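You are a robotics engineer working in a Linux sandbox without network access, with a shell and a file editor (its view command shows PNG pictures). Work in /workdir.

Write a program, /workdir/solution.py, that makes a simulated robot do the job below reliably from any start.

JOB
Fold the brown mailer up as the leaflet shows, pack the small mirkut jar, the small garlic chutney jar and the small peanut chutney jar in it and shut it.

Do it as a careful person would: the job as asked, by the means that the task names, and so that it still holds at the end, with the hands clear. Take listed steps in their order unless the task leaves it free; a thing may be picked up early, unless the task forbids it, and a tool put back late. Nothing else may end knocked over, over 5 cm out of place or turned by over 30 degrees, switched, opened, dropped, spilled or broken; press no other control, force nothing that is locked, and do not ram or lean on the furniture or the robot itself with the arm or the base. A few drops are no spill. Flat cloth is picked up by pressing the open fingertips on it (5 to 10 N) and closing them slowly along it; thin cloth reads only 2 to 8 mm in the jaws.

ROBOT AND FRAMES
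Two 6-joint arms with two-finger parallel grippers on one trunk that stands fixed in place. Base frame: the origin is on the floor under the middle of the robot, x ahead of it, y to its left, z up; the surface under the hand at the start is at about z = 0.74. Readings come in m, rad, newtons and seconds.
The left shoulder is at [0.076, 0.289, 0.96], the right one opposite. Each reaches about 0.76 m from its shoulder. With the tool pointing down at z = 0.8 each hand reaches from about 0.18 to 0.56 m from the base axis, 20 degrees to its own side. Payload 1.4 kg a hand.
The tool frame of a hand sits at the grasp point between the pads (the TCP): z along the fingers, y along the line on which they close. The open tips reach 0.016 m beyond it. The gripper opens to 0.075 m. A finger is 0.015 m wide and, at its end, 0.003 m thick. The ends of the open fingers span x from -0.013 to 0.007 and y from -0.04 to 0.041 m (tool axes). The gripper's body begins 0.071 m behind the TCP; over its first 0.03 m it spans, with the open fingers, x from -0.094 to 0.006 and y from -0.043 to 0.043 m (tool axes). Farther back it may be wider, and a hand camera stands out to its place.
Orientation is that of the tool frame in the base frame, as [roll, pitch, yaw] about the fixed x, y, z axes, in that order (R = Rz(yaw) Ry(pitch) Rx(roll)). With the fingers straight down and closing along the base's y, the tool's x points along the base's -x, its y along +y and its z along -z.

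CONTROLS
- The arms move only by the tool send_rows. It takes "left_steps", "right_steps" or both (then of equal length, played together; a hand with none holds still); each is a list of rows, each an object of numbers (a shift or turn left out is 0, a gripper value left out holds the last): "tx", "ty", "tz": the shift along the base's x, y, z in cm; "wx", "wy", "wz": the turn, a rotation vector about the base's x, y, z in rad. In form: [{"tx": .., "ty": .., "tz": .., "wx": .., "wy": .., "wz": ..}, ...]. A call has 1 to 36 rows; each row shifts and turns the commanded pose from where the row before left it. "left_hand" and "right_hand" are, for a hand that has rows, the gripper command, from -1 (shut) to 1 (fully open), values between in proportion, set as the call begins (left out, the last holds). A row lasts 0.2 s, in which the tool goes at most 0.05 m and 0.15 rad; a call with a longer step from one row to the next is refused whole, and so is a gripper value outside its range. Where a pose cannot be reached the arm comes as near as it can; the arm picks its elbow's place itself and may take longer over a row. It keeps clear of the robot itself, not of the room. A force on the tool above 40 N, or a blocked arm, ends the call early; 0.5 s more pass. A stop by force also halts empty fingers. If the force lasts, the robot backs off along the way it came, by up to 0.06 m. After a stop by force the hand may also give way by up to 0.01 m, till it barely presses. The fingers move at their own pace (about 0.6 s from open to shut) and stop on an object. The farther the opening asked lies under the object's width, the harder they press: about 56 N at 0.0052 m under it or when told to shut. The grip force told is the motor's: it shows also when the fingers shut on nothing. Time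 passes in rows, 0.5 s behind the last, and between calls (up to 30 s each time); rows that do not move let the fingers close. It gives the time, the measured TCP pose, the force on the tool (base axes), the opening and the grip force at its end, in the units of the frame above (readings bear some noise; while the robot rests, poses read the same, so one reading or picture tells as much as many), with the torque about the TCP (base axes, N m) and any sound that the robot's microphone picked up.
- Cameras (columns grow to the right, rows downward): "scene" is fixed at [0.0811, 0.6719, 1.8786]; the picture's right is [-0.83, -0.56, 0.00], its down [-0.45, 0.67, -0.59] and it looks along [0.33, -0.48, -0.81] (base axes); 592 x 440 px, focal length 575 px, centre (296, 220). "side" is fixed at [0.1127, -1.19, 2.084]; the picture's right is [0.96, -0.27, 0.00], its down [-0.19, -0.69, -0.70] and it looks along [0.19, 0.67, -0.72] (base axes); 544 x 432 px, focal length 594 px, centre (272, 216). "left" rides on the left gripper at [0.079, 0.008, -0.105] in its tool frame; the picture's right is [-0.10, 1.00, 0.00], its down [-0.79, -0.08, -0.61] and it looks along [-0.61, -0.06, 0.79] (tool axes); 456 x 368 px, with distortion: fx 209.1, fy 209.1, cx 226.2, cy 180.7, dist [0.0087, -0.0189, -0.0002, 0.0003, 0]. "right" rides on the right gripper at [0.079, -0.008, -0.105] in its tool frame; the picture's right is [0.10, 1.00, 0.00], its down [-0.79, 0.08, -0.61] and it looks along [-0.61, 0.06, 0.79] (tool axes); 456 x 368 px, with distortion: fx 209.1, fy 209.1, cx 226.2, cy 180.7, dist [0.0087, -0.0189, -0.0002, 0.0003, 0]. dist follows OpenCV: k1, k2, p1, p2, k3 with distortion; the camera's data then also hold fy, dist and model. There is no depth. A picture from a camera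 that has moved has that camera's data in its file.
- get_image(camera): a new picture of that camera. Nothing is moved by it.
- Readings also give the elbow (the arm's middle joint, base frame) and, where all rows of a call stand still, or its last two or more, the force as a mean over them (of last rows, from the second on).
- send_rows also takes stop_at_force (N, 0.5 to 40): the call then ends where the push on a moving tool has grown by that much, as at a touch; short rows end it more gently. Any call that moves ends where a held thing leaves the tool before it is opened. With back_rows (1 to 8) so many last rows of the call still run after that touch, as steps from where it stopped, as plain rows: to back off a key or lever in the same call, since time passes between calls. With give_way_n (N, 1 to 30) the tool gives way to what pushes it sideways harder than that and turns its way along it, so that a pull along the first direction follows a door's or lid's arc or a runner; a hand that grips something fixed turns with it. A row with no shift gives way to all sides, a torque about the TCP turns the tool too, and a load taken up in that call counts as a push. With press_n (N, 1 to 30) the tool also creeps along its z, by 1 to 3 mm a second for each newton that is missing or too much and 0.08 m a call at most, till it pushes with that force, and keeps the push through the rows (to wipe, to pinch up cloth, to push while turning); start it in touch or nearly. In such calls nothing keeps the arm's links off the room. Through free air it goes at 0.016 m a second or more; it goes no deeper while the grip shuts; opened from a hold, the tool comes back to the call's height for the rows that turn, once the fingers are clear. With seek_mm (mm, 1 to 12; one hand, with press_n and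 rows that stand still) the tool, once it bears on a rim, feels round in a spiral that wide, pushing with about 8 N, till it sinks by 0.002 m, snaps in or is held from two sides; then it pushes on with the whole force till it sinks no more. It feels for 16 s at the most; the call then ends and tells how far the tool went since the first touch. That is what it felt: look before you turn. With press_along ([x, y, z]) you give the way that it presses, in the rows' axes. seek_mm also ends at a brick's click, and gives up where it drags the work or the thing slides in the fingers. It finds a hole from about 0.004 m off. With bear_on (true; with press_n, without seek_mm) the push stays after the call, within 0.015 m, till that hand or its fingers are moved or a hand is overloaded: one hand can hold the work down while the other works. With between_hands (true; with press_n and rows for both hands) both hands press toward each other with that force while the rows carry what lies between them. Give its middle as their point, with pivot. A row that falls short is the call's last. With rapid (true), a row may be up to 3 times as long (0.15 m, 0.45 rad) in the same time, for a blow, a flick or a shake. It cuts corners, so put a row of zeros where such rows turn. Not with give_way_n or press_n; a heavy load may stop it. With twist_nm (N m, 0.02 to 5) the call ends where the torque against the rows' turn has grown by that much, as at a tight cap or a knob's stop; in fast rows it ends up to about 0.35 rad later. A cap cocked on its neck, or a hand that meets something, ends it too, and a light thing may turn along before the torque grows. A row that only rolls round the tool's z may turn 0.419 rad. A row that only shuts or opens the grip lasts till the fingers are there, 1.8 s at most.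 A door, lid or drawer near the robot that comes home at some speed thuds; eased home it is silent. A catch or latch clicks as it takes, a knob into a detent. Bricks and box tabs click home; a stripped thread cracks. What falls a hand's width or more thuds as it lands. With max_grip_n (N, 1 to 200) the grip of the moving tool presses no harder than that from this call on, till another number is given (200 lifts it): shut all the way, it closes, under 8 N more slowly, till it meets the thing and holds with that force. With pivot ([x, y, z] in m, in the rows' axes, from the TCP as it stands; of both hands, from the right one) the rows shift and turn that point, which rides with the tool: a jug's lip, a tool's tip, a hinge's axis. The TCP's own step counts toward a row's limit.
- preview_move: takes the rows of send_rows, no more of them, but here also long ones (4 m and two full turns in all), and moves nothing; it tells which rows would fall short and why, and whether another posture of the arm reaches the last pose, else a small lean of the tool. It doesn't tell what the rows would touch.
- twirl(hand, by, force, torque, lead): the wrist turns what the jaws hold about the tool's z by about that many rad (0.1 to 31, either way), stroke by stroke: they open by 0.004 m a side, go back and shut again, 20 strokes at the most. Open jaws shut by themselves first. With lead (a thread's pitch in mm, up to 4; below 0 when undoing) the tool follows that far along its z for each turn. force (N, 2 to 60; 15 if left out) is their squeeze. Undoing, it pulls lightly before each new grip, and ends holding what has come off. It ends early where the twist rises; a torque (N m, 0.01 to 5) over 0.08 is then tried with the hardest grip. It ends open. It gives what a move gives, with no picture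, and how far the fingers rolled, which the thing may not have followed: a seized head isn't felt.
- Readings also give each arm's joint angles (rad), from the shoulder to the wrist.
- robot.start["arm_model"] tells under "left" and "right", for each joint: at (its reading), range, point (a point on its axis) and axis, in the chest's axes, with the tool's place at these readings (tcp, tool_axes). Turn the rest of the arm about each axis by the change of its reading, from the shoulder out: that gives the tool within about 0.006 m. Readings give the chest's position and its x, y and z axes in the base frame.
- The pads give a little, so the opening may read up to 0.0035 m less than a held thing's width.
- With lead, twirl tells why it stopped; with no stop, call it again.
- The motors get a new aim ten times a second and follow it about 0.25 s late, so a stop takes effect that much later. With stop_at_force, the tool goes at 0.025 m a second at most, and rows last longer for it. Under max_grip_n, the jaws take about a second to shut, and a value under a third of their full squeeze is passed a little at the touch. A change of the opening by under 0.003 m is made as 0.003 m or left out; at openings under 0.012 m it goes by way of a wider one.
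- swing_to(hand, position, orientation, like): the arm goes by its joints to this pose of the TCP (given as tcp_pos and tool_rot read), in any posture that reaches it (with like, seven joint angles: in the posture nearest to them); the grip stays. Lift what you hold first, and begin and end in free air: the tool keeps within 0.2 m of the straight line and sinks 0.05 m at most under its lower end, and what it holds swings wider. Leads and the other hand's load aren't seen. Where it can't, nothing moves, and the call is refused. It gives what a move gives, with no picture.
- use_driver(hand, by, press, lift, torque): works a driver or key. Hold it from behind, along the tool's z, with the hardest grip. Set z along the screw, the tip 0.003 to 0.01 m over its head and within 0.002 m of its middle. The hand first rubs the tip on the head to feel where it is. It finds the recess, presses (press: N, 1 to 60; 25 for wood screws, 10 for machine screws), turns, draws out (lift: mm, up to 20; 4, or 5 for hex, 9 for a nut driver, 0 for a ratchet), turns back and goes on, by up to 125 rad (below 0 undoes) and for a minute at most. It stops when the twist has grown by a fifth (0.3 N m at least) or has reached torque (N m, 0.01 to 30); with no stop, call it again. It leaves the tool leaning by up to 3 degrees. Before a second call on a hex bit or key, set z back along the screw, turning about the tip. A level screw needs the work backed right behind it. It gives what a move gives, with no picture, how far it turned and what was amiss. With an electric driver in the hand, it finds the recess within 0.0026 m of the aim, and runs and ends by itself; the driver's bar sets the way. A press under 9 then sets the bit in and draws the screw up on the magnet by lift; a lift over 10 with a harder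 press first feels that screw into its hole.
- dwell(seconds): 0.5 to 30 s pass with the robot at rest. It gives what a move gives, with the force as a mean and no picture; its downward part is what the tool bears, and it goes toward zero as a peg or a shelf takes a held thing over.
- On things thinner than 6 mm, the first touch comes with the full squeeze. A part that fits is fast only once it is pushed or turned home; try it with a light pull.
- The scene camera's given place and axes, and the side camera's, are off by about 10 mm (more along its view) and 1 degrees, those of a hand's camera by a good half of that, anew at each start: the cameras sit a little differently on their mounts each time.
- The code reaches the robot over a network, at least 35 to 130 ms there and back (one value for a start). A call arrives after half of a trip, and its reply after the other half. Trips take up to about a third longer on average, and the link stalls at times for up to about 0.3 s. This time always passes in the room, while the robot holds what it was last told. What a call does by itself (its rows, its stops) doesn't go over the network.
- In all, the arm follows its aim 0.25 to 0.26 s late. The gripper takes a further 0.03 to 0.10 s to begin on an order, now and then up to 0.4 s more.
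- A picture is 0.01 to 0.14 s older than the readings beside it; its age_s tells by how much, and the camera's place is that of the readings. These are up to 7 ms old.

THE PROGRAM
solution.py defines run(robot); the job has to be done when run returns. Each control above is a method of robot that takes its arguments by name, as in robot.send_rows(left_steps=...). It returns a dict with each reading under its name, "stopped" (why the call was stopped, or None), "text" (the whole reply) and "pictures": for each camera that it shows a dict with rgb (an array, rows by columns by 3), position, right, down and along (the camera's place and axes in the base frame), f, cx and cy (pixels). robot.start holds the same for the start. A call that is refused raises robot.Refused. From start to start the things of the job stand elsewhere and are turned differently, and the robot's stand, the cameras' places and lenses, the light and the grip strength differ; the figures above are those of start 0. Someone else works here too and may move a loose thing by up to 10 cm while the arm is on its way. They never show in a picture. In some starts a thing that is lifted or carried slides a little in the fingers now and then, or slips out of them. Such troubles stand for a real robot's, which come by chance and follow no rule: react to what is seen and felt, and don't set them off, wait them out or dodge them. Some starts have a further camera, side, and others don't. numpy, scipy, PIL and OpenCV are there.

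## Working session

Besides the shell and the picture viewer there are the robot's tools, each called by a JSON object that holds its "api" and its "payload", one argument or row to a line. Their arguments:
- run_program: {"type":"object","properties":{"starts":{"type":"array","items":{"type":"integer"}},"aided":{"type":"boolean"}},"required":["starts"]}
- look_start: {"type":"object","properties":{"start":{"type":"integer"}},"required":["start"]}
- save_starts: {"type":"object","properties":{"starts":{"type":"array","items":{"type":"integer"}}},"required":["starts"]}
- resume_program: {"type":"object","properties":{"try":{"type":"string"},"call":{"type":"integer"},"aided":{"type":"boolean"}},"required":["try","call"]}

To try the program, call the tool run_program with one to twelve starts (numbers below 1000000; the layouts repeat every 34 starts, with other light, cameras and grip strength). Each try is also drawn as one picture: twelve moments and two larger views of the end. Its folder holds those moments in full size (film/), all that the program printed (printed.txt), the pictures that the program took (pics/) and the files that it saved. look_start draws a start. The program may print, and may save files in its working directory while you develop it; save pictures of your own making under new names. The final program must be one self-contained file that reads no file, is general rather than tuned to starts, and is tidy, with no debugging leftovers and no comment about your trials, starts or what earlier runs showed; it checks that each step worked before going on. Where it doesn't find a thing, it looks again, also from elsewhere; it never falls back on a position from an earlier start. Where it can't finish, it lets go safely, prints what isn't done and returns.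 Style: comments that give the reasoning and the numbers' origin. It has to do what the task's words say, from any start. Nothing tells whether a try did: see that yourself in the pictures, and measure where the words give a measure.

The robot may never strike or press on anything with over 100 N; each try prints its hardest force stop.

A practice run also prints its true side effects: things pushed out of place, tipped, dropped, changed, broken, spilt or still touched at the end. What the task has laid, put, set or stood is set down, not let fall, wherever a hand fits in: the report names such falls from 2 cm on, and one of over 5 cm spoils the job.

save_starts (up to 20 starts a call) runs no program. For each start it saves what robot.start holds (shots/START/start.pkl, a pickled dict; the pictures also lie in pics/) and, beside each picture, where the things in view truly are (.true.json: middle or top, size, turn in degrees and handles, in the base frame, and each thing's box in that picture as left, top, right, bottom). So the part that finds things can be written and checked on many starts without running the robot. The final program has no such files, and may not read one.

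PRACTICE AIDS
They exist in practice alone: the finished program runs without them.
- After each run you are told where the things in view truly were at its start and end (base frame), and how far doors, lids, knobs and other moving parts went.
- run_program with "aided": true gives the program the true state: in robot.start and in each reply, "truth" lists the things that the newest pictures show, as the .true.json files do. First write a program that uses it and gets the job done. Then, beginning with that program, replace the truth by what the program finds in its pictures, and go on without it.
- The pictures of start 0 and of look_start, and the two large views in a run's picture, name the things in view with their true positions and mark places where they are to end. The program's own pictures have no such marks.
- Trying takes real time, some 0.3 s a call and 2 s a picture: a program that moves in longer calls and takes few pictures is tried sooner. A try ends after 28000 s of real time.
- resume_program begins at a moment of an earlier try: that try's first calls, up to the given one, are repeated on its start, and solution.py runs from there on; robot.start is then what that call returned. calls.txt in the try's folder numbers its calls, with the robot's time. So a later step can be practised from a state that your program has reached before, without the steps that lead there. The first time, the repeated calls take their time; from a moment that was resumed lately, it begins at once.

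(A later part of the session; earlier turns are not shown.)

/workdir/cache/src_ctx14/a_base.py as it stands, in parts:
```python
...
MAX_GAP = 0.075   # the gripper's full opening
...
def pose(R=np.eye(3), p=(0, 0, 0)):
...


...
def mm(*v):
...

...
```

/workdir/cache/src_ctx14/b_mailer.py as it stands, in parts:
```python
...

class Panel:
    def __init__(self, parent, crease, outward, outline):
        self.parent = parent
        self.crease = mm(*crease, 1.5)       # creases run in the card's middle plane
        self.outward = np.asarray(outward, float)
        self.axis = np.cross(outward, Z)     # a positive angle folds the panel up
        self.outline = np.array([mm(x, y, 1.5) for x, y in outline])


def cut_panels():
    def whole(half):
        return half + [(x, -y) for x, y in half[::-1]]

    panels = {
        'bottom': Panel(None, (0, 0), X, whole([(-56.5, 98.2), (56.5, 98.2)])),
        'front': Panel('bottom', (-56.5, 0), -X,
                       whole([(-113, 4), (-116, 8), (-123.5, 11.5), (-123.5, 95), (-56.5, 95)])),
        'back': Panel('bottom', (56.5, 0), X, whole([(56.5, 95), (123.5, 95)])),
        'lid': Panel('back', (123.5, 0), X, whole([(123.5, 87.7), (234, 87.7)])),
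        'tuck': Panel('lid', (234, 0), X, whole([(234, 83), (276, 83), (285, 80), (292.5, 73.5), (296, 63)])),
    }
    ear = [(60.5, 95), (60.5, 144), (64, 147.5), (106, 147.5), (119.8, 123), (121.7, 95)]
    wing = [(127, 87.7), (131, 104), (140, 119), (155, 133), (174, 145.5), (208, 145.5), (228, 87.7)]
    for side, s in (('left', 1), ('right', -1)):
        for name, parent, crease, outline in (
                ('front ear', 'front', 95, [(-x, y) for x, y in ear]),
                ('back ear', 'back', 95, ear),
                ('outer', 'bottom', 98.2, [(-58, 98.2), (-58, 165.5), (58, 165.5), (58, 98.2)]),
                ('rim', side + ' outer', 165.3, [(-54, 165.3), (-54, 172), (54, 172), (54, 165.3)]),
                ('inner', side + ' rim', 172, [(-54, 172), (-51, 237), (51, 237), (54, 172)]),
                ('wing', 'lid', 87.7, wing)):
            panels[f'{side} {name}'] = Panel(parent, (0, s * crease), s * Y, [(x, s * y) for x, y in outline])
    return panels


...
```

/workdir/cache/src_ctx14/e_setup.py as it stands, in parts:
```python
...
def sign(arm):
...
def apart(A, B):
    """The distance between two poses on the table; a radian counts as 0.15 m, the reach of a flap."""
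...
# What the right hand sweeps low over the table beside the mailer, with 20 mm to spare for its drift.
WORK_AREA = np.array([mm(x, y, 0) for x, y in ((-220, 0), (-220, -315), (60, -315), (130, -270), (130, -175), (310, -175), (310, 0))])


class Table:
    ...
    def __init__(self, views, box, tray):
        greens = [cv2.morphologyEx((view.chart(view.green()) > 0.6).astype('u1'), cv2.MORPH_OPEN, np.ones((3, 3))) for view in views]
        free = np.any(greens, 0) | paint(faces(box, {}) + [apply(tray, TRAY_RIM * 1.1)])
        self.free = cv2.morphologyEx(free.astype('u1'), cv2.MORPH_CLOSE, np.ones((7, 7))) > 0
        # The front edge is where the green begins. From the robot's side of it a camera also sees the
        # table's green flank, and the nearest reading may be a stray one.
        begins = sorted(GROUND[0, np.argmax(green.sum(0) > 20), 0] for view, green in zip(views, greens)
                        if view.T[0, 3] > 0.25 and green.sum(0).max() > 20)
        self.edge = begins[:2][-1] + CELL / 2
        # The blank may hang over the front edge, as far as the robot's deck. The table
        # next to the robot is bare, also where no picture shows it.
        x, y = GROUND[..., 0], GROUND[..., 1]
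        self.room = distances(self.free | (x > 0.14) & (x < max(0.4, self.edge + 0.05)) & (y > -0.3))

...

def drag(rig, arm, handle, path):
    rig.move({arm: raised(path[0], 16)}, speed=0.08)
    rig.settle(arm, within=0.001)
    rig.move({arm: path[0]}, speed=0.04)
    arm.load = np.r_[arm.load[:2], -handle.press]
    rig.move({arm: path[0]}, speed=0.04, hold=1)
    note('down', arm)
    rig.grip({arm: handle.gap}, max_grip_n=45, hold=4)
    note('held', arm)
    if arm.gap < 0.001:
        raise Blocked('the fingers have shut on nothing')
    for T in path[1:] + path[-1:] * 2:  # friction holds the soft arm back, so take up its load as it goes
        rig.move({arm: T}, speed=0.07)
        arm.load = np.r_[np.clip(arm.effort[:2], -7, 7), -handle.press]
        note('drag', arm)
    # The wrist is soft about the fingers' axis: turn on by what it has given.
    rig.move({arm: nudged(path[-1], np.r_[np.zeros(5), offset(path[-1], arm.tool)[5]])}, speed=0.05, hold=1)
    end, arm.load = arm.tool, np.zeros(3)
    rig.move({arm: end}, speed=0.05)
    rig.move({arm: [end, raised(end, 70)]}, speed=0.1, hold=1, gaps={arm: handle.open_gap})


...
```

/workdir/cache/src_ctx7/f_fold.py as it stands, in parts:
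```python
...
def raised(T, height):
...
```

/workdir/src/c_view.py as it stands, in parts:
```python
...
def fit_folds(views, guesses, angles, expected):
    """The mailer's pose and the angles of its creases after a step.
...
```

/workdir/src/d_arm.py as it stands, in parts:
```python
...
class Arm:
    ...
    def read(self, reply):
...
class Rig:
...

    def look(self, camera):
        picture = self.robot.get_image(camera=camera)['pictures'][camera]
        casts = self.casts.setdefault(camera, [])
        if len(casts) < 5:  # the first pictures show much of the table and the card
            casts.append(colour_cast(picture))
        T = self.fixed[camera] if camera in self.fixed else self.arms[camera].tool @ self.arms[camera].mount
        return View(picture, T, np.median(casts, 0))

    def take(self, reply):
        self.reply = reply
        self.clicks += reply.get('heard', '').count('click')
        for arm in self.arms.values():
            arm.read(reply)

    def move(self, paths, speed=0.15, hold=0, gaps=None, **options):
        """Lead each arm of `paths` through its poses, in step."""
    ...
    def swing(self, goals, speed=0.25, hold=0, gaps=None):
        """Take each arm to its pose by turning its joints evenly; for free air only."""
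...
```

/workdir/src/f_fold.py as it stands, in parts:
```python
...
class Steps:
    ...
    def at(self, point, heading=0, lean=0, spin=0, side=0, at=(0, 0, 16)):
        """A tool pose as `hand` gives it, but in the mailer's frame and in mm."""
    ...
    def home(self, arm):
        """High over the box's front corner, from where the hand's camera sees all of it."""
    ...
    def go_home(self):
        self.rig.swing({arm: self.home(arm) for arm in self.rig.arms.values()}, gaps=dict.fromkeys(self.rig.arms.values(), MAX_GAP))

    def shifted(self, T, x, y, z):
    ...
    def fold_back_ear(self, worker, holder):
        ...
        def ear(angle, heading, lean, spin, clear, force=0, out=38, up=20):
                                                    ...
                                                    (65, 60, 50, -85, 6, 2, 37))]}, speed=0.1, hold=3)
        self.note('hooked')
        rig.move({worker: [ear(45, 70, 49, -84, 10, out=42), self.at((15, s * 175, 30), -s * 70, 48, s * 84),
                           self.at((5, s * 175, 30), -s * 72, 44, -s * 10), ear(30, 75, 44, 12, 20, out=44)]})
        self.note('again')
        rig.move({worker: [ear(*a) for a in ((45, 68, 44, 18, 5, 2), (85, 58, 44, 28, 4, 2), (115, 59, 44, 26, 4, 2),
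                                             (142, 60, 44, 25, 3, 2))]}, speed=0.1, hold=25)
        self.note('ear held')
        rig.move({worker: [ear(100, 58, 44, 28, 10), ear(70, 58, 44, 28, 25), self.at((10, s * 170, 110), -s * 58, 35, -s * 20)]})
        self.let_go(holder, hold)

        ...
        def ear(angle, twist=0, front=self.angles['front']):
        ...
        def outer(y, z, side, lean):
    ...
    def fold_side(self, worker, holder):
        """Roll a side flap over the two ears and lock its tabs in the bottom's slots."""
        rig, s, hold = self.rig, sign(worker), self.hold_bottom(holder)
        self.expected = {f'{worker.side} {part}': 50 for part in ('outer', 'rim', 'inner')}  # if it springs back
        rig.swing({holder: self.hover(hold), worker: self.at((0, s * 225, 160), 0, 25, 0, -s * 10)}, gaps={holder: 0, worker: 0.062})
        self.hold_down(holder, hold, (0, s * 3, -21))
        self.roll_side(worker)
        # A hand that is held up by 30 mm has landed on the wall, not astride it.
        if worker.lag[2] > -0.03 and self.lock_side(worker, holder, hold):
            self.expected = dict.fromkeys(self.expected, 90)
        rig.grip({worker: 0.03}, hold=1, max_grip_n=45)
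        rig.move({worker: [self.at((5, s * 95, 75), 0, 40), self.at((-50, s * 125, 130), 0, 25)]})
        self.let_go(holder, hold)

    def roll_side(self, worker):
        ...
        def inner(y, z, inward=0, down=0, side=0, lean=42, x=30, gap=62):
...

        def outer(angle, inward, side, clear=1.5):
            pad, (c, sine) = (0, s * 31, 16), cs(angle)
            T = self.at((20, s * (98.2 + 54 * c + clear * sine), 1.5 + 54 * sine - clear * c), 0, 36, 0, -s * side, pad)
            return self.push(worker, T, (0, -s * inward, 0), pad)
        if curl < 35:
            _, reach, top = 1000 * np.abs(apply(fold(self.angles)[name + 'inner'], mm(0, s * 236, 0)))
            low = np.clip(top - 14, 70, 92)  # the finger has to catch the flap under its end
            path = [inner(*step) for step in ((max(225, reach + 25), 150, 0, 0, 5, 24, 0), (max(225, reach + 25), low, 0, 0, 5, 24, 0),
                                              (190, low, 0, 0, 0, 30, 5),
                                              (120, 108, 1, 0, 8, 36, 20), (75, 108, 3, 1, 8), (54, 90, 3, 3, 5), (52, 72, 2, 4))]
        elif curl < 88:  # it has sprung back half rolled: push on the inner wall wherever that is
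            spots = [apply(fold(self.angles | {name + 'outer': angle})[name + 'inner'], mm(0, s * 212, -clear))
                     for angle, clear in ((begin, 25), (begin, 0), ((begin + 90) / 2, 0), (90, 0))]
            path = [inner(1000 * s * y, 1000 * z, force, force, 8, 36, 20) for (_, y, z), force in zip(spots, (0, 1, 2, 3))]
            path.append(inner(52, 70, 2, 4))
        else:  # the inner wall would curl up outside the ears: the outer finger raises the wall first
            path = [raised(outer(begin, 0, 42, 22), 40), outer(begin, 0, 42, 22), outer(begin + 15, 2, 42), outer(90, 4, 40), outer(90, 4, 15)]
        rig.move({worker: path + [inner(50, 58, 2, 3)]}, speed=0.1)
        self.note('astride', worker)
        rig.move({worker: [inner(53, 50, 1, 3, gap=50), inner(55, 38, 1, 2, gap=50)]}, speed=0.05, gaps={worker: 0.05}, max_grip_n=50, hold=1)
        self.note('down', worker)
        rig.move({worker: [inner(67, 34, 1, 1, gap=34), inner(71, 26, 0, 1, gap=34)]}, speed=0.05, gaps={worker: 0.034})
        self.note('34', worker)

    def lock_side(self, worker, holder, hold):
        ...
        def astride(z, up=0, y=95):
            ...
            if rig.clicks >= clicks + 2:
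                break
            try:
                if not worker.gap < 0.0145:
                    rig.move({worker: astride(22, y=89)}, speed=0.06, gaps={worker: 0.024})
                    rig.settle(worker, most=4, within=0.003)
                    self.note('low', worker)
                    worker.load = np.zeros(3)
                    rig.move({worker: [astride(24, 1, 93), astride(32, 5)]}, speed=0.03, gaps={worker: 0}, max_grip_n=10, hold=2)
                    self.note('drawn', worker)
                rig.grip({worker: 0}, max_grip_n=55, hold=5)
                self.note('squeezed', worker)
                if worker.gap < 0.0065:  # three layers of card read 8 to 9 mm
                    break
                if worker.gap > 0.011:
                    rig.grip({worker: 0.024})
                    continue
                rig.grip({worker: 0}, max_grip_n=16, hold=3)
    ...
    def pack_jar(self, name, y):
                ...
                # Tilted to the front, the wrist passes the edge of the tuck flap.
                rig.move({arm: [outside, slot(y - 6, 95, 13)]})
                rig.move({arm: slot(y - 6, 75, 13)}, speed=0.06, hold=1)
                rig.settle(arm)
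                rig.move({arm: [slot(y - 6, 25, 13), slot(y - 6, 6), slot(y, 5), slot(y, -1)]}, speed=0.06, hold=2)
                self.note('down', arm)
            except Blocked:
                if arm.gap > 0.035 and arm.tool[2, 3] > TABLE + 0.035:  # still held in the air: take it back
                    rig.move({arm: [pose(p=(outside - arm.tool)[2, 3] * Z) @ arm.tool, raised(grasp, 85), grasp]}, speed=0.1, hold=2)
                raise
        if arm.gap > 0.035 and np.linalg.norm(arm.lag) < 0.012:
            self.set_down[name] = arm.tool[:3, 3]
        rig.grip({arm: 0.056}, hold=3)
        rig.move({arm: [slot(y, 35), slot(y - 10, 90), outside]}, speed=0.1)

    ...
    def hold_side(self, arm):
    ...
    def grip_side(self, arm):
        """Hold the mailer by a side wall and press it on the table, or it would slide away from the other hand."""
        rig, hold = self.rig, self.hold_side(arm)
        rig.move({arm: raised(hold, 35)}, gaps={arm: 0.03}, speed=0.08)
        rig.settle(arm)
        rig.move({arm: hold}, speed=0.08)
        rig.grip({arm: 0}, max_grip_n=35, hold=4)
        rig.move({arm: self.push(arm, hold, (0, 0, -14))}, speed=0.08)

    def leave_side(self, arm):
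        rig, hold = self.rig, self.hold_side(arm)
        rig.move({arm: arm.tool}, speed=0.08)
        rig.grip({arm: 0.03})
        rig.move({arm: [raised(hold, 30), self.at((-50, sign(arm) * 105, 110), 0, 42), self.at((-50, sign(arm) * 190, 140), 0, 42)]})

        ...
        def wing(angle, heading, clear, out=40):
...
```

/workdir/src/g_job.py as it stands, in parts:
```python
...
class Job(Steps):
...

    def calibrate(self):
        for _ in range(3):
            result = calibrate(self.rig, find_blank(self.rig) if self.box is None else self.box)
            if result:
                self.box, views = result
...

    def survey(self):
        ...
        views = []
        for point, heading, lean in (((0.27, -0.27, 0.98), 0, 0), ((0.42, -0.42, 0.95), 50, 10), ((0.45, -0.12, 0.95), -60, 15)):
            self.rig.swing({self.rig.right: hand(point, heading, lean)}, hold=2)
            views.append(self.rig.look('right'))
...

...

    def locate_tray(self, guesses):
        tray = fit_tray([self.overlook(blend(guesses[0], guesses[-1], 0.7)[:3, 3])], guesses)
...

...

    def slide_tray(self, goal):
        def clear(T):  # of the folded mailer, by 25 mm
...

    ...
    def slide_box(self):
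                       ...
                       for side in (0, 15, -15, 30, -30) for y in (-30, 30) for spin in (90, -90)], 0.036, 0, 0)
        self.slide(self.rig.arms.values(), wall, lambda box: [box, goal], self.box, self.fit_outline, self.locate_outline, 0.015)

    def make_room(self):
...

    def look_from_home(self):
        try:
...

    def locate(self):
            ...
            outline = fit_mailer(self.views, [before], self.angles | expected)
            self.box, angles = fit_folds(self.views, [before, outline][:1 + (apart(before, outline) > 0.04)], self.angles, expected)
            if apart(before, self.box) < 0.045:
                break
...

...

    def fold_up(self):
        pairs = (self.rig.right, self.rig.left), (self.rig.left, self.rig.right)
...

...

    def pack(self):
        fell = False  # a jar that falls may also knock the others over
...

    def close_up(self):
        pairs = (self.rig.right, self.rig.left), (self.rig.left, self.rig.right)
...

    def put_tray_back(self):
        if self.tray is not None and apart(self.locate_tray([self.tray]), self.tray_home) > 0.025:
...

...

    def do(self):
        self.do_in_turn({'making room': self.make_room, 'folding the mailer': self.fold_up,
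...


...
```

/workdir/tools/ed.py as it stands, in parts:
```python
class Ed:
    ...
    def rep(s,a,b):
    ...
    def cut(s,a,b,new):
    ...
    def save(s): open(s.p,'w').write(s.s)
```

```bash
cd /workdir && python3 - <<'E'
exec(open('/workdir/tools/ed.py').read())
e=Ed('src/e_setup.py')
e.rep("""WORK_AREA = np.array([mm(x, y, 0) for x, y in ((-220, 0), (-220, -315), (60, -315), (130, -270), (130, -175), (310, -175), (310, 0))])""",
"""WORK_AREA = np.array([mm(x, y, 0) for x, y in (
    (-220, 0), (-220, -315), (60, -315), (130, -270), (130, -175), (310, -175), (310, 0))])""")
e.rep("""cv2.MORPH_OPEN, np.ones((3, 3))) for view in views]""","""cv2.MORPH_OPEN, np.ones((3, 3)))
                  for view in views]""")
e.rep("""def drag(rig, arm, handle, path):
""",'''def drag(rig, arm, handle, path):
    """Take a thing by its handle at the first tool pose, slide it through the others and let go."""
''')
e.save()
e=Ed('src/b_mailer.py')
e.rep("""class Panel:
""",'''class Panel:
    """A flat piece of the die-cut that hangs on its parent by a crease."""

''')
e.rep("""def cut_panels():
""",'''def cut_panels():
    """The panels by name, each after its parent."""
''').save()
e=Ed('src/d_arm.py')
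e.rep("""    def look(self, camera):
""",'''    def look(self, camera):
        """A new view by this camera."""
''')
e.rep("""    def take(self, reply):
""",'''    def take(self, reply):
        """Take in a reply's readings and count the clicks that it has heard."""
''').save()
e=Ed('src/f_fold.py')
e.rep("""        self.rig.swing({arm: self.home(arm) for arm in self.rig.arms.values()}, gaps=dict.fromkeys(self.rig.arms.values(), MAX_GAP))
""","""        arms = self.rig.arms.values()
        self.rig.swing({arm: self.home(arm) for arm in arms}, gaps=dict.fromkeys(arms, MAX_GAP))
""")
e.rep("""ear(70, 58, 44, 28, 25), self.at((10, s * 170, 110), -s * 58, 35, -s * 20)]})""","""ear(70, 58, 44, 28, 25),
                           self.at((10, s * 170, 110), -s * 58, 35, -s * 20)]})""")
e.rep("""0, 25, 0, -s * 10)}, gaps={holder: 0, worker: 0.062})""","""0, 25, 0, -s * 10)},
                  gaps={holder: 0, worker: 0.062})""")
e.cut("            path = [inner(*step) for step in ((max(225","        elif curl < 88","""            beyond = max(225, reach + 25)
            path = [inner(*step) for step in (
                (beyond, 150, 0, 0, 5, 24, 0), (beyond, low, 0, 0, 5, 24, 0), (190, low, 0, 0, 0, 30, 5),
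                (120, 108, 1, 0, 8, 36, 20), (75, 108, 3, 1, 8), (54, 90, 3, 3, 5), (52, 72, 2, 4))]
""")
e.rep("""outer(begin + 15, 2, 42), outer(90, 4, 40), outer(90, 4, 15)]""","""outer(begin + 15, 2, 42),
                    outer(90, 4, 40), outer(90, 4, 15)]""")
e.rep("""inner(55, 38, 1, 2, gap=50)]}, speed=0.05, gaps={worker: 0.05}, max_grip_n=50, hold=1)""","""inner(55, 38, 1, 2, gap=50)]},
                 speed=0.05, gaps={worker: 0.05}, max_grip_n=50, hold=1)""")
e.rep("""astride(32, 5)]}, speed=0.03, gaps={worker: 0}, max_grip_n=10, hold=2)""","""astride(32, 5)]},
                             speed=0.03, gaps={worker: 0}, max_grip_n=10, hold=2)""")
e.rep("""                    rig.move({arm: [pose(p=(outside - arm.tool)[2, 3] * Z) @ arm.tool, raised(grasp, 85), grasp]}, speed=0.1, hold=2)
""","""                    above = pose(p=(outside - arm.tool)[2, 3] * Z) @ arm.tool
                    rig.move({arm: [above, raised(grasp, 85), grasp]}, speed=0.1, hold=2)
""")
e.rep("""        rig, hold = self.rig, self.hold_side(arm)
        rig.move({arm: arm.tool}, speed=0.08)
""",'''        """Take the push off the side wall, let go of it and leave by the front, clear of the wing."""
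        rig, s, hold = self.rig, sign(arm), self.hold_side(arm)
        rig.move({arm: arm.tool}, speed=0.08)
''')
e.rep("self.at((-50, sign(arm) * 105, 110), 0, 42), self.at((-50, sign(arm) * 190, 140), 0, 42)]})","self.at((-50, s * 105, 110), 0, 42), self.at((-50, s * 190, 140), 0, 42)]})")
e.save()
e=Ed('src/g_job.py')
e.rep("""((0.42, -0.42, 0.95), 50, 10), ((0.45, -0.12, 0.95), -60, 15)):""","""((0.42, -0.42, 0.95), 50, 10),
                                     ((0.45, -0.12, 0.95), -60, 15)):""")
e.rep("""lambda box: [box, goal], self.box, self.fit_outline, self.locate_outline, 0.015)""","""lambda box: [box, goal], self.box,
                   self.fit_outline, self.locate_outline, 0.015)""")
e.rep("""            self.box, angles = fit_folds(self.views, [before, outline][:1 + (apart(before, outline) > 0.04)], self.angles, expected)
""","""            guesses = [before, outline] if apart(before, outline) > 0.04 else [before]
            self.box, angles = fit_folds(self.views, guesses, self.angles, expected)
""")
for name,doc in (("calibrate(self)","Calibrate both arms on the flat blank, which is sought afresh if that fails; returns the pictures."),
  ("locate_tray(self, guesses)","The tray's pose, from above or, failing that, from all round."),
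  ("slide_tray(self, goal)","Take the tray by its rim and slide it to this pose."),
  ("look_from_home(self)","Both hands' views of the mailer."),
  ("fold_up(self)","The leaflet's order: front and back wall, their ears, then each side wall over the ears."),
  ("pack(self)","Stand the jars in a row, 48 mm apart, which leaves room for the lid's wings at both ends."),
  ("close_up(self)","Give the lid's three flaps their bend, then shut it."),
  ("put_tray_back(self)","Slide the tray to where it stood at first, if it has been moved by more than 25 mm."),
  ("do(self)","The whole job. The tray goes back and the hands come clear even if a stage has failed.")):
    e.rep(f"    def {name}:\n",f'    def {name}:\n        """{doc}"""\n')
e.save()
E
python3 tools/final.py; timeout 500 python3 tools/dryall.py .42 .12 3 rside,lside,rretry,rretry2,jar,rw,lw 2>&1 | tail -30
```

```text
2256 lines; longest 128 False False
rside
lside
rretry
rretry2
jar
rw
   SWING rw {'l-T': (17, 0.8), 'r-rW': (14, 0.5)}
   SHORT left 8
lw
   SWING lw {'r-T': (18, 1.0), 'l-lW': (19, 0.5)}
time 194.20000000000007
```

```bash
cd /workdir && cp solution.py cache/final_v1.py && cp -r src cache/src_ctx15 && grep -c "print(" solution.py && grep -n "print(" solution.py
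```

```text
1
2243:                print(f'Not done: {", ".join(list(stages)[number:])} ({reason}).')
```

{"api": "run_program", "payload": {
  "starts": [100,101,102,103,104,105,106,107,108,109,110,111],
  "aided": false
}}

```text
start 100: the program ran to its end; ended at 957 s after 968 calls; force stops 1, the hardest at 40 N; side effects: none; picture: runs/091_start100/film.png
truly, at the start (base frame, m): brown mailer middle [0.41, 0.222, 0.741], turned -115.0 degrees; small mirkut jar middle [0.397, -0.243, 0.766], turned 5.0 degrees; brown mailer inside top [0.413, 0.22, 0.743], turned -115.0 degrees; small garlic chutney jar middle [0.417, -0.163, 0.766], turned 5.0 degrees; small peanut chutney jar middle [0.438, -0.084, 0.766], turned 5.0 degrees; jar tray middle [0.417, -0.163, 0.747], turned 75.0 degrees; brown mailer right front ear middle [0.278, 0.152, 0.741], turned to -0.0 degrees (shut 90.0, open 0.0); brown mailer right outer wall middle [0.353, 0.103, 0.741], turned to -0.0 degrees (shut 90.0, open 0.0); brown mailer right wall top middle [0.337, 0.07, 0.741], turned to 0.0 degrees (shut 90.0, open 0.0); brown mailer right inner wall middle [0.321, 0.037, 0.741], turned to 0.0 degrees (shut 90.0, open 0.0); brown mailer front wall middle [0.329, 0.261, 0.741], turned to 0.0 degrees (shut 90.0, open 0.0); brown mailer right back ear middle [0.438, 0.076, 0.741], turned to 0.0 degrees (shut 90.0, open 0.0); brown mailer back wall middle [0.491, 0.183, 0.741], turned to -0.0 degrees (shut 90.0, open 0.0); brown mailer left front ear middle [0.381, 0.369, 0.741], turned to -0.0 degrees (shut 90.0, open 0.0); brown mailer right lid wing middle [0.523, 0.044, 0.741], turned to 0.0 degrees (shut 90.0, open 0.0); brown mailer left outer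 wall middle [0.466, 0.341, 0.741], turned to -0.0 degrees (shut 90.0, open 0.0)
truly, at the end (base frame, m): brown mailer middle [0.43, 0.129, 0.741], turned -85.0 degrees; small mirkut jar middle [0.427, 0.175, 0.765], turned 81.0 degrees; brown mailer inside top [0.434, 0.13, 0.743], turned -85.0 degrees; small garlic chutney jar middle [0.431, 0.128, 0.765], turned 71.0 degrees; small peanut chutney jar middle [0.434, 0.08, 0.765], turned 65.0 degrees; rice tin middle [0.315, -0.535, 0.762], turned -90.0 degrees; top lunch tin middle [0.455, -0.535, 0.762], turned -90.0 degrees; brown mailer left wall top middle [0.421, 0.224, 0.809], turned to 88.7 degrees (shut 90.0, open 0.0); brown mailer left front ear middle [0.39, 0.221, 0.774], turned to 89.5 degrees (shut 90.0, open 0.0); brown mailer left outer wall middle [0.421, 0.227, 0.775], turned to 89.6 degrees (shut 90.0, open 0.0); brown mailer left inner wall middle [0.422, 0.22, 0.776], turned to 90.7 degrees (shut 90.0, open 0.0); brown mailer left lid wing middle [0.424, 0.213, 0.782], turned to 96.3 degrees (shut 90.0, open 0.0); brown mailer left back ear middle [0.452, 0.227, 0.773], turned to 89.5 degrees (shut 90.0, open 0.0); napkin middle [0.387, -0.765, 0.765], its own corners [[0.425, -0.761, 0.741], [0.445, -0.847, 0.741], [0.422, -0.778, 0.79], [0.344, -0.666, 0.742]], 20% lying open; jar tray middle [0.418, -0.162, 0.747], turned 74.0 degrees; brown mailer lid middle [0.43, 0.129, 0.806], turned to 91.2 degrees (shut 90.0, open 0.0)
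truly, parts that move: brown mailer right front ear turns from 90 (shut) to 0 (open) degrees: -0 at the start, -27.6 to 145.1 on the way, 89.5 at the end; brown mailer right outer wall turns from 90 (shut) to 0 (open) degrees: -0 at the start, -0.1 to 90.4 on the way, 89.6 at the end; brown mailer right wall top turns from 90 (shut) to 0 (open) degrees: 0 at the start, 0 to 98.3 on the way, 88.8 at the end; brown mailer right inner wall turns from 90 (shut) to 0 (open) degrees: 0 at the start, 0 to 111.4 on the way, 90.5 at the end; brown mailer front wall turns from 90 (shut) to 0 (open) degrees: 0 at the start, -1.1 to 146.4 on the way, 89.3 at the end; brown mailer right back ear turns from 90 (shut) to 0 (open) degrees: 0 at the start, -26.1 to 142.3 on the way, 89.5 at the end; brown mailer back wall turns from 90 (shut) to 0 (open) degrees: -0 at the start, -0 to 147.1 on the way, 91.1 at the end; brown mailer left front ear turns from 90 (shut) to 0 (open) degrees: -0 at the start, -27.6 to 144.8 on the way, 89.5 at the end

start 101: the program ran to its end; ended at 974 s after 962 calls; force stops 0; side effects: none; picture: runs/091_start101/film.png
truly, at the start (base frame, m): brown mailer middle [0.418, 0.226, 0.741], turned -119.0 degrees; small mirkut jar middle [0.396, -0.31, 0.766], turned -7.0 degrees; brown mailer inside top [0.421, 0.224, 0.743], turned -119.0 degrees; small garlic chutney jar middle [0.433, -0.237, 0.766], turned -7.0 degrees; small peanut chutney jar middle [0.469, -0.163, 0.766], turned -7.0 degrees; rice tin middle [0.365, -0.585, 0.762], turned -90.0 degrees; brown mailer right wall top middle [0.335, 0.079, 0.741], turned to 0.0 degrees (shut 90.0, open 0.0); brown mailer right outer wall middle [0.353, 0.111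, 0.741], turned to -0.0 degrees (shut 90.0, open 0.0); brown mailer right inner wall middle [0.317, 0.047, 0.741], turned to 0.0 degrees (shut 90.0, open 0.0); brown mailer right front ear middle [0.282, 0.165, 0.741], turned to -0.0 degrees (shut 90.0, open 0.0); brown mailer right back ear middle [0.436, 0.078, 0.741], turned to 0.0 degrees (shut 90.0, open 0.0); brown mailer front wall middle [0.34, 0.27, 0.741], turned to 0.0 degrees (shut 90.0, open 0.0); top lunch tin middle [0.505, -0.585, 0.762], turned -90.0 degrees; brown mailer back wall middle [0.496, 0.182, 0.741], turned to -0.0 degrees (shut 90.0, open 0.0); brown mailer right lid wing middle [0.518, 0.041, 0.741], turned to 0.0 degrees (shut 90.0, open 0.0); brown mailer lid middle [0.573, 0.138, 0.741], turned to -0.0 degrees (shut 90.0, open 0.0)
truly, at the end (base frame, m): brown mailer middle [0.43, 0.114, 0.741], turned -89.0 degrees; small mirkut jar middle [0.43, 0.161, 0.765], turned 69.0 degrees; brown mailer inside top [0.434, 0.114, 0.743], turned -89.0 degrees; small garlic chutney jar middle [0.432, 0.114, 0.765], turned 62.0 degrees; small peanut chutney jar middle [0.434, 0.066, 0.765], turned 53.0 degrees; rice tin middle [0.365, -0.585, 0.762], turned -90.0 degrees; brown mailer left wall top middle [0.429, 0.209, 0.809], turned to 89.2 degrees (shut 90.0, open 0.0); brown mailer left front ear middle [0.397, 0.208, 0.774], turned to 89.5 degrees (shut 90.0, open 0.0); brown mailer left outer wall middle [0.429, 0.212, 0.775], turned to 89.6 degrees (shut 90.0, open 0.0); brown mailer left inner wall middle [0.429, 0.205, 0.776], turned to 90.2 degrees (shut 90.0, open 0.0); top lunch tin middle [0.505, -0.585, 0.762], turned -90.0 degrees; brown mailer left lid wing middle [0.43,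 0.198, 0.782], turned to 97.0 degrees (shut 90.0, open 0.0); brown mailer left back ear middle [0.459, 0.21, 0.773], turned to 89.5 degrees (shut 90.0, open 0.0); jar tray middle [0.439, -0.235, 0.747], turned 62.0 degrees; brown mailer lid middle [0.431, 0.114, 0.806], turned to 91.2 degrees (shut 90.0, open 0.0); brown mailer front wall middle [0.373, 0.113, 0.775], turned to 89.2 degrees (shut 90.0, open 0.0)
truly, parts that move: brown mailer right wall top turns from 90 (shut) to 0 (open) degrees: 0 at the start, 0 to 97.3 on the way, 90.4 at the end; brown mailer right outer wall turns from 90 (shut) to 0 (open) degrees: -0 at the start, -0 to 90.4 on the way, 89.6 at the end; brown mailer right inner wall turns from 90 (shut) to 0 (open) degrees: 0 at the start, 0 to 111.3 on the way, 89 at the end; brown mailer right front ear turns from 90 (shut) to 0 (open) degrees: -0 at the start, -32.9 to 144.5 on the way, 89.5 at the end; brown mailer right back ear turns from 90 (shut) to 0 (open) degrees: 0 at the start, -26.5 to 144.6 on the way, 89.5 at the end; brown mailer front wall turns from 90 (shut) to 0 (open) degrees: 0 at the start, -0.8 to 148.2 on the way, 89.2 at the end; brown mailer back wall turns from 90 (shut) to 0 (open) degrees: -0 at the start, -0 to 147.2 on the way, 91.1 at the end; brown mailer right lid wing turns from 90 (shut) to 0 (open) degrees: 0 at the start, -0.4 to 172 on the way, 96.8 at the end

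start 102: the program ran to its end; ended at 931 s after 855 calls; force stops 0; side effects: none; picture: runs/091_start102/film.png
truly, at the start (base frame, m): brown mailer middle [0.384, 0.118, 0.741], turned -84.0 degrees; small mirkut jar middle [0.551, -0.104, 0.766], turned -152.0 degrees; brown mailer inside top [0.388, 0.118, 0.743], turned -84.0 degrees; small garlic chutney jar middle [0.563, -0.185, 0.766], turned -152.0 degrees; small peanut chutney jar middle [0.575, -0.266, 0.766], turned -152.0 degrees; rice tin middle [0.365, -0.585, 0.762], turned -90.0 degrees; brown mailer front wall middle [0.295, 0.108, 0.741], turned to 0.0 degrees (shut 90.0, open 0.0); brown mailer right front ear middle [0.309, -0.011, 0.741], turned to -0.0 degrees (shut 90.0, open 0.0); brown mailer left front ear middle [0.283, 0.228, 0.741], turned to -0.0 degrees (shut 90.0, open 0.0); top lunch tin middle [0.505, -0.585, 0.762], turned -90.0 degrees; brown mailer right outer wall middle [0.398, -0.014, 0.741], turned to -0.0 degrees (shut 90.0, open 0.0); brown mailer left outer wall middle [0.37, 0.249, 0.741], turned to -0.0 degrees (shut 90.0, open 0.0); brown mailer back wall middle [0.474, 0.127, 0.741], turned to -0.0 degrees (shut 90.0, open 0.0); brown mailer right wall top middle [0.402, -0.05, 0.741], turned to 0.0 degrees (shut 90.0, open 0.0); brown mailer left wall top middle [0.366, 0.286, 0.741], turned to 0.0 degrees (shut 90.0, open 0.0); brown mailer right back ear middle [0.485, 0.008, 0.741], turned to 0.0 degrees (shut 90.0, open 0.0)
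truly, at the end (base frame, m): brown mailer middle [0.427, 0.136, 0.741], turned -88.0 degrees; small mirkut jar middle [0.428, 0.178, 0.765], turned -72.0 degrees; brown mailer inside top [0.431, 0.136, 0.743], turned -88.0 degrees; small garlic chutney jar middle [0.427, 0.129, 0.765], turned -63.0 degrees; small peanut chutney jar middle [0.429, 0.081, 0.765], turned -52.0 degrees; rice tin middle [0.365, -0.585, 0.762], turned -90.0 degrees; brown mailer left wall top middle [0.423, 0.231, 0.809], turned to 89.1 degrees (shut 90.0, open 0.0); top lunch tin middle [0.505, -0.585, 0.762], turned -90.0 degrees; brown mailer left front ear middle [0.391, 0.229, 0.774], turned to 89.5 degrees (shut 90.0, open 0.0); brown mailer left outer wall middle [0.422, 0.234, 0.775], turned to 89.6 degrees (shut 90.0, open 0.0); brown mailer left inner wall middle [0.423, 0.227, 0.776], turned to 90.3 degrees (shut 90.0, open 0.0); brown mailer left lid wing middle [0.424, 0.22, 0.782], turned to 96.9 degrees (shut 90.0, open 0.0); brown mailer left back ear middle [0.453, 0.232, 0.773], turned to 89.5 degrees (shut 90.0, open 0.0); brown mailer front wall middle [0.37, 0.133, 0.775], turned to 89.3 degrees (shut 90.0, open 0.0); brown mailer tuck flap middle [0.373, 0.133, 0.774], turned to 88.2 degrees (shut 90.0, open 0.0); brown mailer lid middle [0.427, 0.136, 0.806], turned to 91.4 degrees (shut 90.0, open 0.0)
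truly, parts that move: brown mailer front wall turns from 90 (shut) to 0 (open) degrees: 0 at the start, -0.7 to 148.4 on the way, 89.3 at the end; brown mailer right front ear turns from 90 (shut) to 0 (open) degrees: -0 at the start, -33.4 to 145.2 on the way, 89.5 at the end; brown mailer left front ear turns from 90 (shut) to 0 (open) degrees: -0 at the start, -33.4 to 144.8 on the way, 89.5 at the end; brown mailer right outer wall turns from 90 (shut) to 0 (open) degrees: -0 at the start, -0 to 90.4 on the way, 89.6 at the end; brown mailer left outer wall turns from 90 (shut) to 0 (open) degrees: -0 at the start, -0 to 90.4 on the way, 89.6 at the end; brown mailer back wall turns from 90 (shut) to 0 (open) degrees: -0 at the start, -0 to 144.2 on the way, 91 at the end; brown mailer right wall top turns from 90 (shut) to 0 (open) degrees: 0 at the start, 0 to 92.2 on the way, 89.6 at the end; brown mailer left wall top turns from 90 (shut) to 0 (open) degrees: 0 at the start, 0 to 99.5 on the way, 89.1 at the end

start 103: the program ran to its end; ended at 942 s after 956 calls; force stops 0; side effects: none; picture: runs/091_start103/film.png
truly, at the start (base frame, m): brown mailer middle [0.427, 0.072, 0.741], turned -90.0 degrees; small mirkut jar middle [0.685, -0.253, 0.766], turned 130.0 degrees; brown mailer inside top [0.431, 0.072, 0.743], turned -90.0 degrees; small garlic chutney jar middle [0.608, -0.281, 0.766], turned 130.0 degrees; small peanut chutney jar middle [0.531, -0.309, 0.766], turned 130.0 degrees; brown mailer front wall middle [0.337, 0.073, 0.741], turned to 0.0 degrees (shut 90.0, open 0.0); brown mailer right front ear middle [0.337, -0.047, 0.741], turned to -0.0 degrees (shut 90.0, open 0.0); brown mailer right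 inner wall middle [0.426, -0.133, 0.741], turned to 0.0 degrees (shut 90.0, open 0.0); brown mailer right wall top middle [0.426, -0.097, 0.741], turned to 0.0 degrees (shut 90.0, open 0.0); brown mailer right outer wall middle [0.426, -0.06, 0.741], turned to -0.0 degrees (shut 90.0, open 0.0); brown mailer left front ear middle [0.339, 0.193, 0.741], turned to -0.0 degrees (shut 90.0, open 0.0); brown mailer left outer wall middle [0.428, 0.204, 0.741], turned to -0.0 degrees (shut 90.0, open 0.0); brown mailer back wall middle [0.517, 0.072, 0.741], turned to -0.0 degrees (shut 90.0, open 0.0); brown mailer right back ear middle [0.515, -0.048, 0.741], turned to 0.0 degrees (shut 90.0, open 0.0); brown mailer left wall top middle [0.428, 0.241, 0.741], turned to 0.0 degrees (shut 90.0, open 0.0); jar tray middle [0.608, -0.281, 0.747], turned -160.0 degrees
truly, at the end (base frame, m): brown mailer middle [0.422, 0.134, 0.741], turned -83.0 degrees; small mirkut jar middle [0.419, 0.183, 0.765], turned -145.0 degrees; brown mailer inside top [0.426, 0.134, 0.743], turned -83.0 degrees; small garlic chutney jar middle [0.425, 0.134, 0.765], turned -137.0 degrees; small peanut chutney jar middle [0.428, 0.086, 0.765], turned -134.0 degrees; rice tin middle [0.415, -0.635, 0.762], turned -90.0 degrees; brown mailer left wall top middle [0.411, 0.228, 0.808], turned to 90.5 degrees (shut 90.0, open 0.0); brown mailer left front ear middle [0.38, 0.224, 0.774], turned to 89.5 degrees (shut 90.0, open 0.0); brown mailer left outer wall middle [0.411, 0.231, 0.775], turned to 89.6 degrees (shut 90.0, open 0.0); brown mailer left inner wall middle [0.412, 0.224, 0.775], turned to 88.9 degrees (shut 90.0, open 0.0); brown mailer left lid wing middle [0.414, 0.217, 0.782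], turned to 97.5 degrees (shut 90.0, open 0.0); brown mailer left back ear middle [0.442, 0.232, 0.773], turned to 89.5 degrees (shut 90.0, open 0.0); top lunch tin middle [0.555, -0.635, 0.762], turned -90.0 degrees; brown mailer lid middle [0.423, 0.134, 0.806], turned to 91.3 degrees (shut 90.0, open 0.0); brown mailer front wall middle [0.366, 0.127, 0.775], turned to 89.2 degrees (shut 90.0, open 0.0); brown mailer tuck flap middle [0.369, 0.127, 0.774], turned to 88.4 degrees (shut 90.0, open 0.0)
truly, parts that move: brown mailer front wall turns from 90 (shut) to 0 (open) degrees: 0 at the start, 0 to 148.2 on the way, 89.2 at the end; brown mailer right front ear turns from 90 (shut) to 0 (open) degrees: -0 at the start, -32.5 to 144.1 on the way, 89.5 at the end; brown mailer right inner wall turns from 90 (shut) to 0 (open) degrees: 0 at the start, 0 to 108.2 on the way, 90.8 at the end; brown mailer right wall top turns from 90 (shut) to 0 (open) degrees: 0 at the start, 0 to 98.7 on the way, 88.6 at the end; brown mailer right outer wall turns from 90 (shut) to 0 (open) degrees: -0 at the start, -0 to 90.4 on the way, 89.6 at the end; brown mailer left front ear turns from 90 (shut) to 0 (open) degrees: -0 at the start, -32.5 to 144.3 on the way, 89.5 at the end; brown mailer left outer wall turns from 90 (shut) to 0 (open) degrees: -0 at the start, -0.7 to 90.4 on the way, 89.6 at the end; brown mailer back wall turns from 90 (shut) to 0 (open) degrees: -0 at the start, -0 to 147.9 on the way, 91.1 at the end

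start 104: the program ran to its end; ended at 1017 s after 970 calls; force stops 1, the hardest at 40 N; side effects: none; picture: runs/091_start104/film.png
truly, at the start (base frame, m): brown mailer middle [0.473, 0.098, 0.741], turned -77.0 degrees; small mirkut jar middle [0.43, -0.196, 0.766], turned -124.0 degrees; brown mailer inside top [0.476, 0.099, 0.743], turned -77.0 degrees; small garlic chutney jar middle [0.478, -0.263, 0.766], turned -124.0 degrees; small peanut chutney jar middle [0.526, -0.329, 0.766], turned -124.0 degrees; brown mailer front wall middle [0.385, 0.077, 0.741], turned to 0.0 degrees (shut 90.0, open 0.0); brown mailer left front ear middle [0.359, 0.194, 0.741], turned to -0.0 degrees (shut 90.0, open 0.0); brown mailer right front ear middle [0.414, -0.039, 0.741], turned to -0.0 degrees (shut 90.0, open 0.0); brown mailer left outer wall middle [0.442, 0.226, 0.741], turned to -0.0 degrees (shut 90.0, open 0.0); rice tin middle [0.415, -0.635, 0.762], turned -90.0 degrees; brown mailer right outer wall middle [0.503, -0.031, 0.741], turned to -0.0 degrees (shut 90.0, open 0.0); brown mailer left wall top middle [0.434, 0.262, 0.741], turned to 0.0 degrees (shut 90.0, open 0.0); brown mailer right wall top middle [0.511, -0.067, 0.741], turned to 0.0 degrees (shut 90.0, open 0.0); brown mailer left inner wall middle [0.426, 0.297, 0.741], turned to 0.0 degrees (shut 90.0, open 0.0); brown mailer right inner wall middle [0.519, -0.102, 0.741], turned to 0.0 degrees (shut 90.0, open 0.0); brown mailer back wall middle [0.56, 0.118, 0.741], turned to -0.0 degrees (shut 90.0, open 0.0)
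truly, at the end (base frame, m): brown mailer middle [0.434, 0.13, 0.741], turned -84.0 degrees; small mirkut jar middle [0.428, 0.18, 0.765], turned -39.0 degrees; brown mailer inside top [0.438, 0.131, 0.743], turned -84.0 degrees; small garlic chutney jar middle [0.433, 0.132, 0.765], turned -27.0 degrees; small peanut chutney jar middle [0.438, 0.084, 0.765], turned -22.0 degrees; rice tin middle [0.415, -0.635, 0.762], turned -90.0 degrees; brown mailer left wall top middle [0.424, 0.225, 0.809], turned to 89.2 degrees (shut 90.0, open 0.0); brown mailer left front ear middle [0.393, 0.222, 0.774], turned to 89.5 degrees (shut 90.0, open 0.0); brown mailer left outer wall middle [0.424, 0.228, 0.775], turned to 89.6 degrees (shut 90.0, open 0.0); jar tray middle [0.478, -0.264, 0.747], turned -55.0 degrees; brown mailer left inner wall middle [0.425, 0.221, 0.776], turned to 90.2 degrees (shut 90.0, open 0.0); brown mailer left lid wing middle [0.427, 0.214, 0.782], turned to 97.3 degrees (shut 90.0, open 0.0); brown mailer left back ear middle [0.455, 0.228, 0.773], turned to 89.5 degrees (shut 90.0, open 0.0); top lunch tin middle [0.555, -0.635, 0.762], turned -90.0 degrees; brown mailer lid middle [0.434, 0.13, 0.806], turned to 91.3 degrees (shut 90.0, open 0.0); brown mailer front wall middle [0.377, 0.124, 0.775], turned to 89.2 degrees (shut 90.0, open 0.0)
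truly, parts that move: brown mailer front wall turns from 90 (shut) to 0 (open) degrees: 0 at the start, -0.6 to 147.6 on the way, 89.2 at the end; brown mailer left front ear turns from 90 (shut) to 0 (open) degrees: -0 at the start, -29.8 to 145.2 on the way, 89.5 at the end; brown mailer right front ear turns from 90 (shut) to 0 (open) degrees: -0 at the start, -29.8 to 143.7 on the way, 89.5 at the end; brown mailer left outer wall turns from 90 (shut) to 0 (open) degrees: -0 at the start, -0 to 90.4 on the way, 89.6 at the end; brown mailer right outer wall turns from 90 (shut) to 0 (open) degrees: -0 at the start, -0 to 90.3 on the way, 89.6 at the end; brown mailer left wall top turns from 90 (shut) to 0 (open) degrees: 0 at the start, 0 to 99.5 on the way, 89.2 at the end; brown mailer right wall top turns from 90 (shut) to 0 (open) degrees: 0 at the start, 0 to 97.5 on the way, 88.1 at the end; brown mailer left inner wall turns from 90 (shut) to 0 (open) degrees: 0 at the start, 0 to 109.5 on the way, 90.2 at the end

start 105: the program ran to its end; ended at 1034 s after 1095 calls; force stops 0; side effects: none; picture: runs/091_start105/film.png
truly, at the start (base frame, m): brown mailer middle [0.394, 0.242, 0.741], turned -119.0 degrees; small mirkut jar middle [0.478, -0.095, 0.766], turned -90.0 degrees; brown mailer inside top [0.398, 0.24, 0.743], turned -119.0 degrees; small garlic chutney jar middle [0.555, -0.123, 0.766], turned -90.0 degrees; small peanut chutney jar middle [0.632, -0.151, 0.766], turned -90.0 degrees; rice tin middle [0.365, -0.535, 0.762], turned -90.0 degrees; brown mailer front wall middle [0.316, 0.286, 0.741], turned to 0.0 degrees (shut 90.0, open 0.0); brown mailer back wall middle [0.473, 0.197, 0.741],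 turned to -0.0 degrees (shut 90.0, open 0.0); brown mailer left outer wall middle [0.459, 0.357, 0.741], turned to -0.0 degrees (shut 90.0, open 0.0); brown mailer left front ear middle [0.376, 0.39, 0.741], turned to -0.0 degrees (shut 90.0, open 0.0); brown mailer right front ear middle [0.258, 0.18, 0.741], turned to -0.0 degrees (shut 90.0, open 0.0); brown mailer right outer wall middle [0.329, 0.126, 0.741], turned to -0.0 degrees (shut 90.0, open 0.0); top lunch tin middle [0.505, -0.535, 0.762], turned -90.0 degrees; brown mailer left back ear middle [0.53, 0.303, 0.741], turned to 0.0 degrees (shut 90.0, open 0.0); brown mailer left wall top middle [0.477, 0.389, 0.741], turned to 0.0 degrees (shut 90.0, open 0.0); brown mailer right back ear middle [0.413, 0.093, 0.741], turned to 0.0 degrees (shut 90.0, open 0.0)
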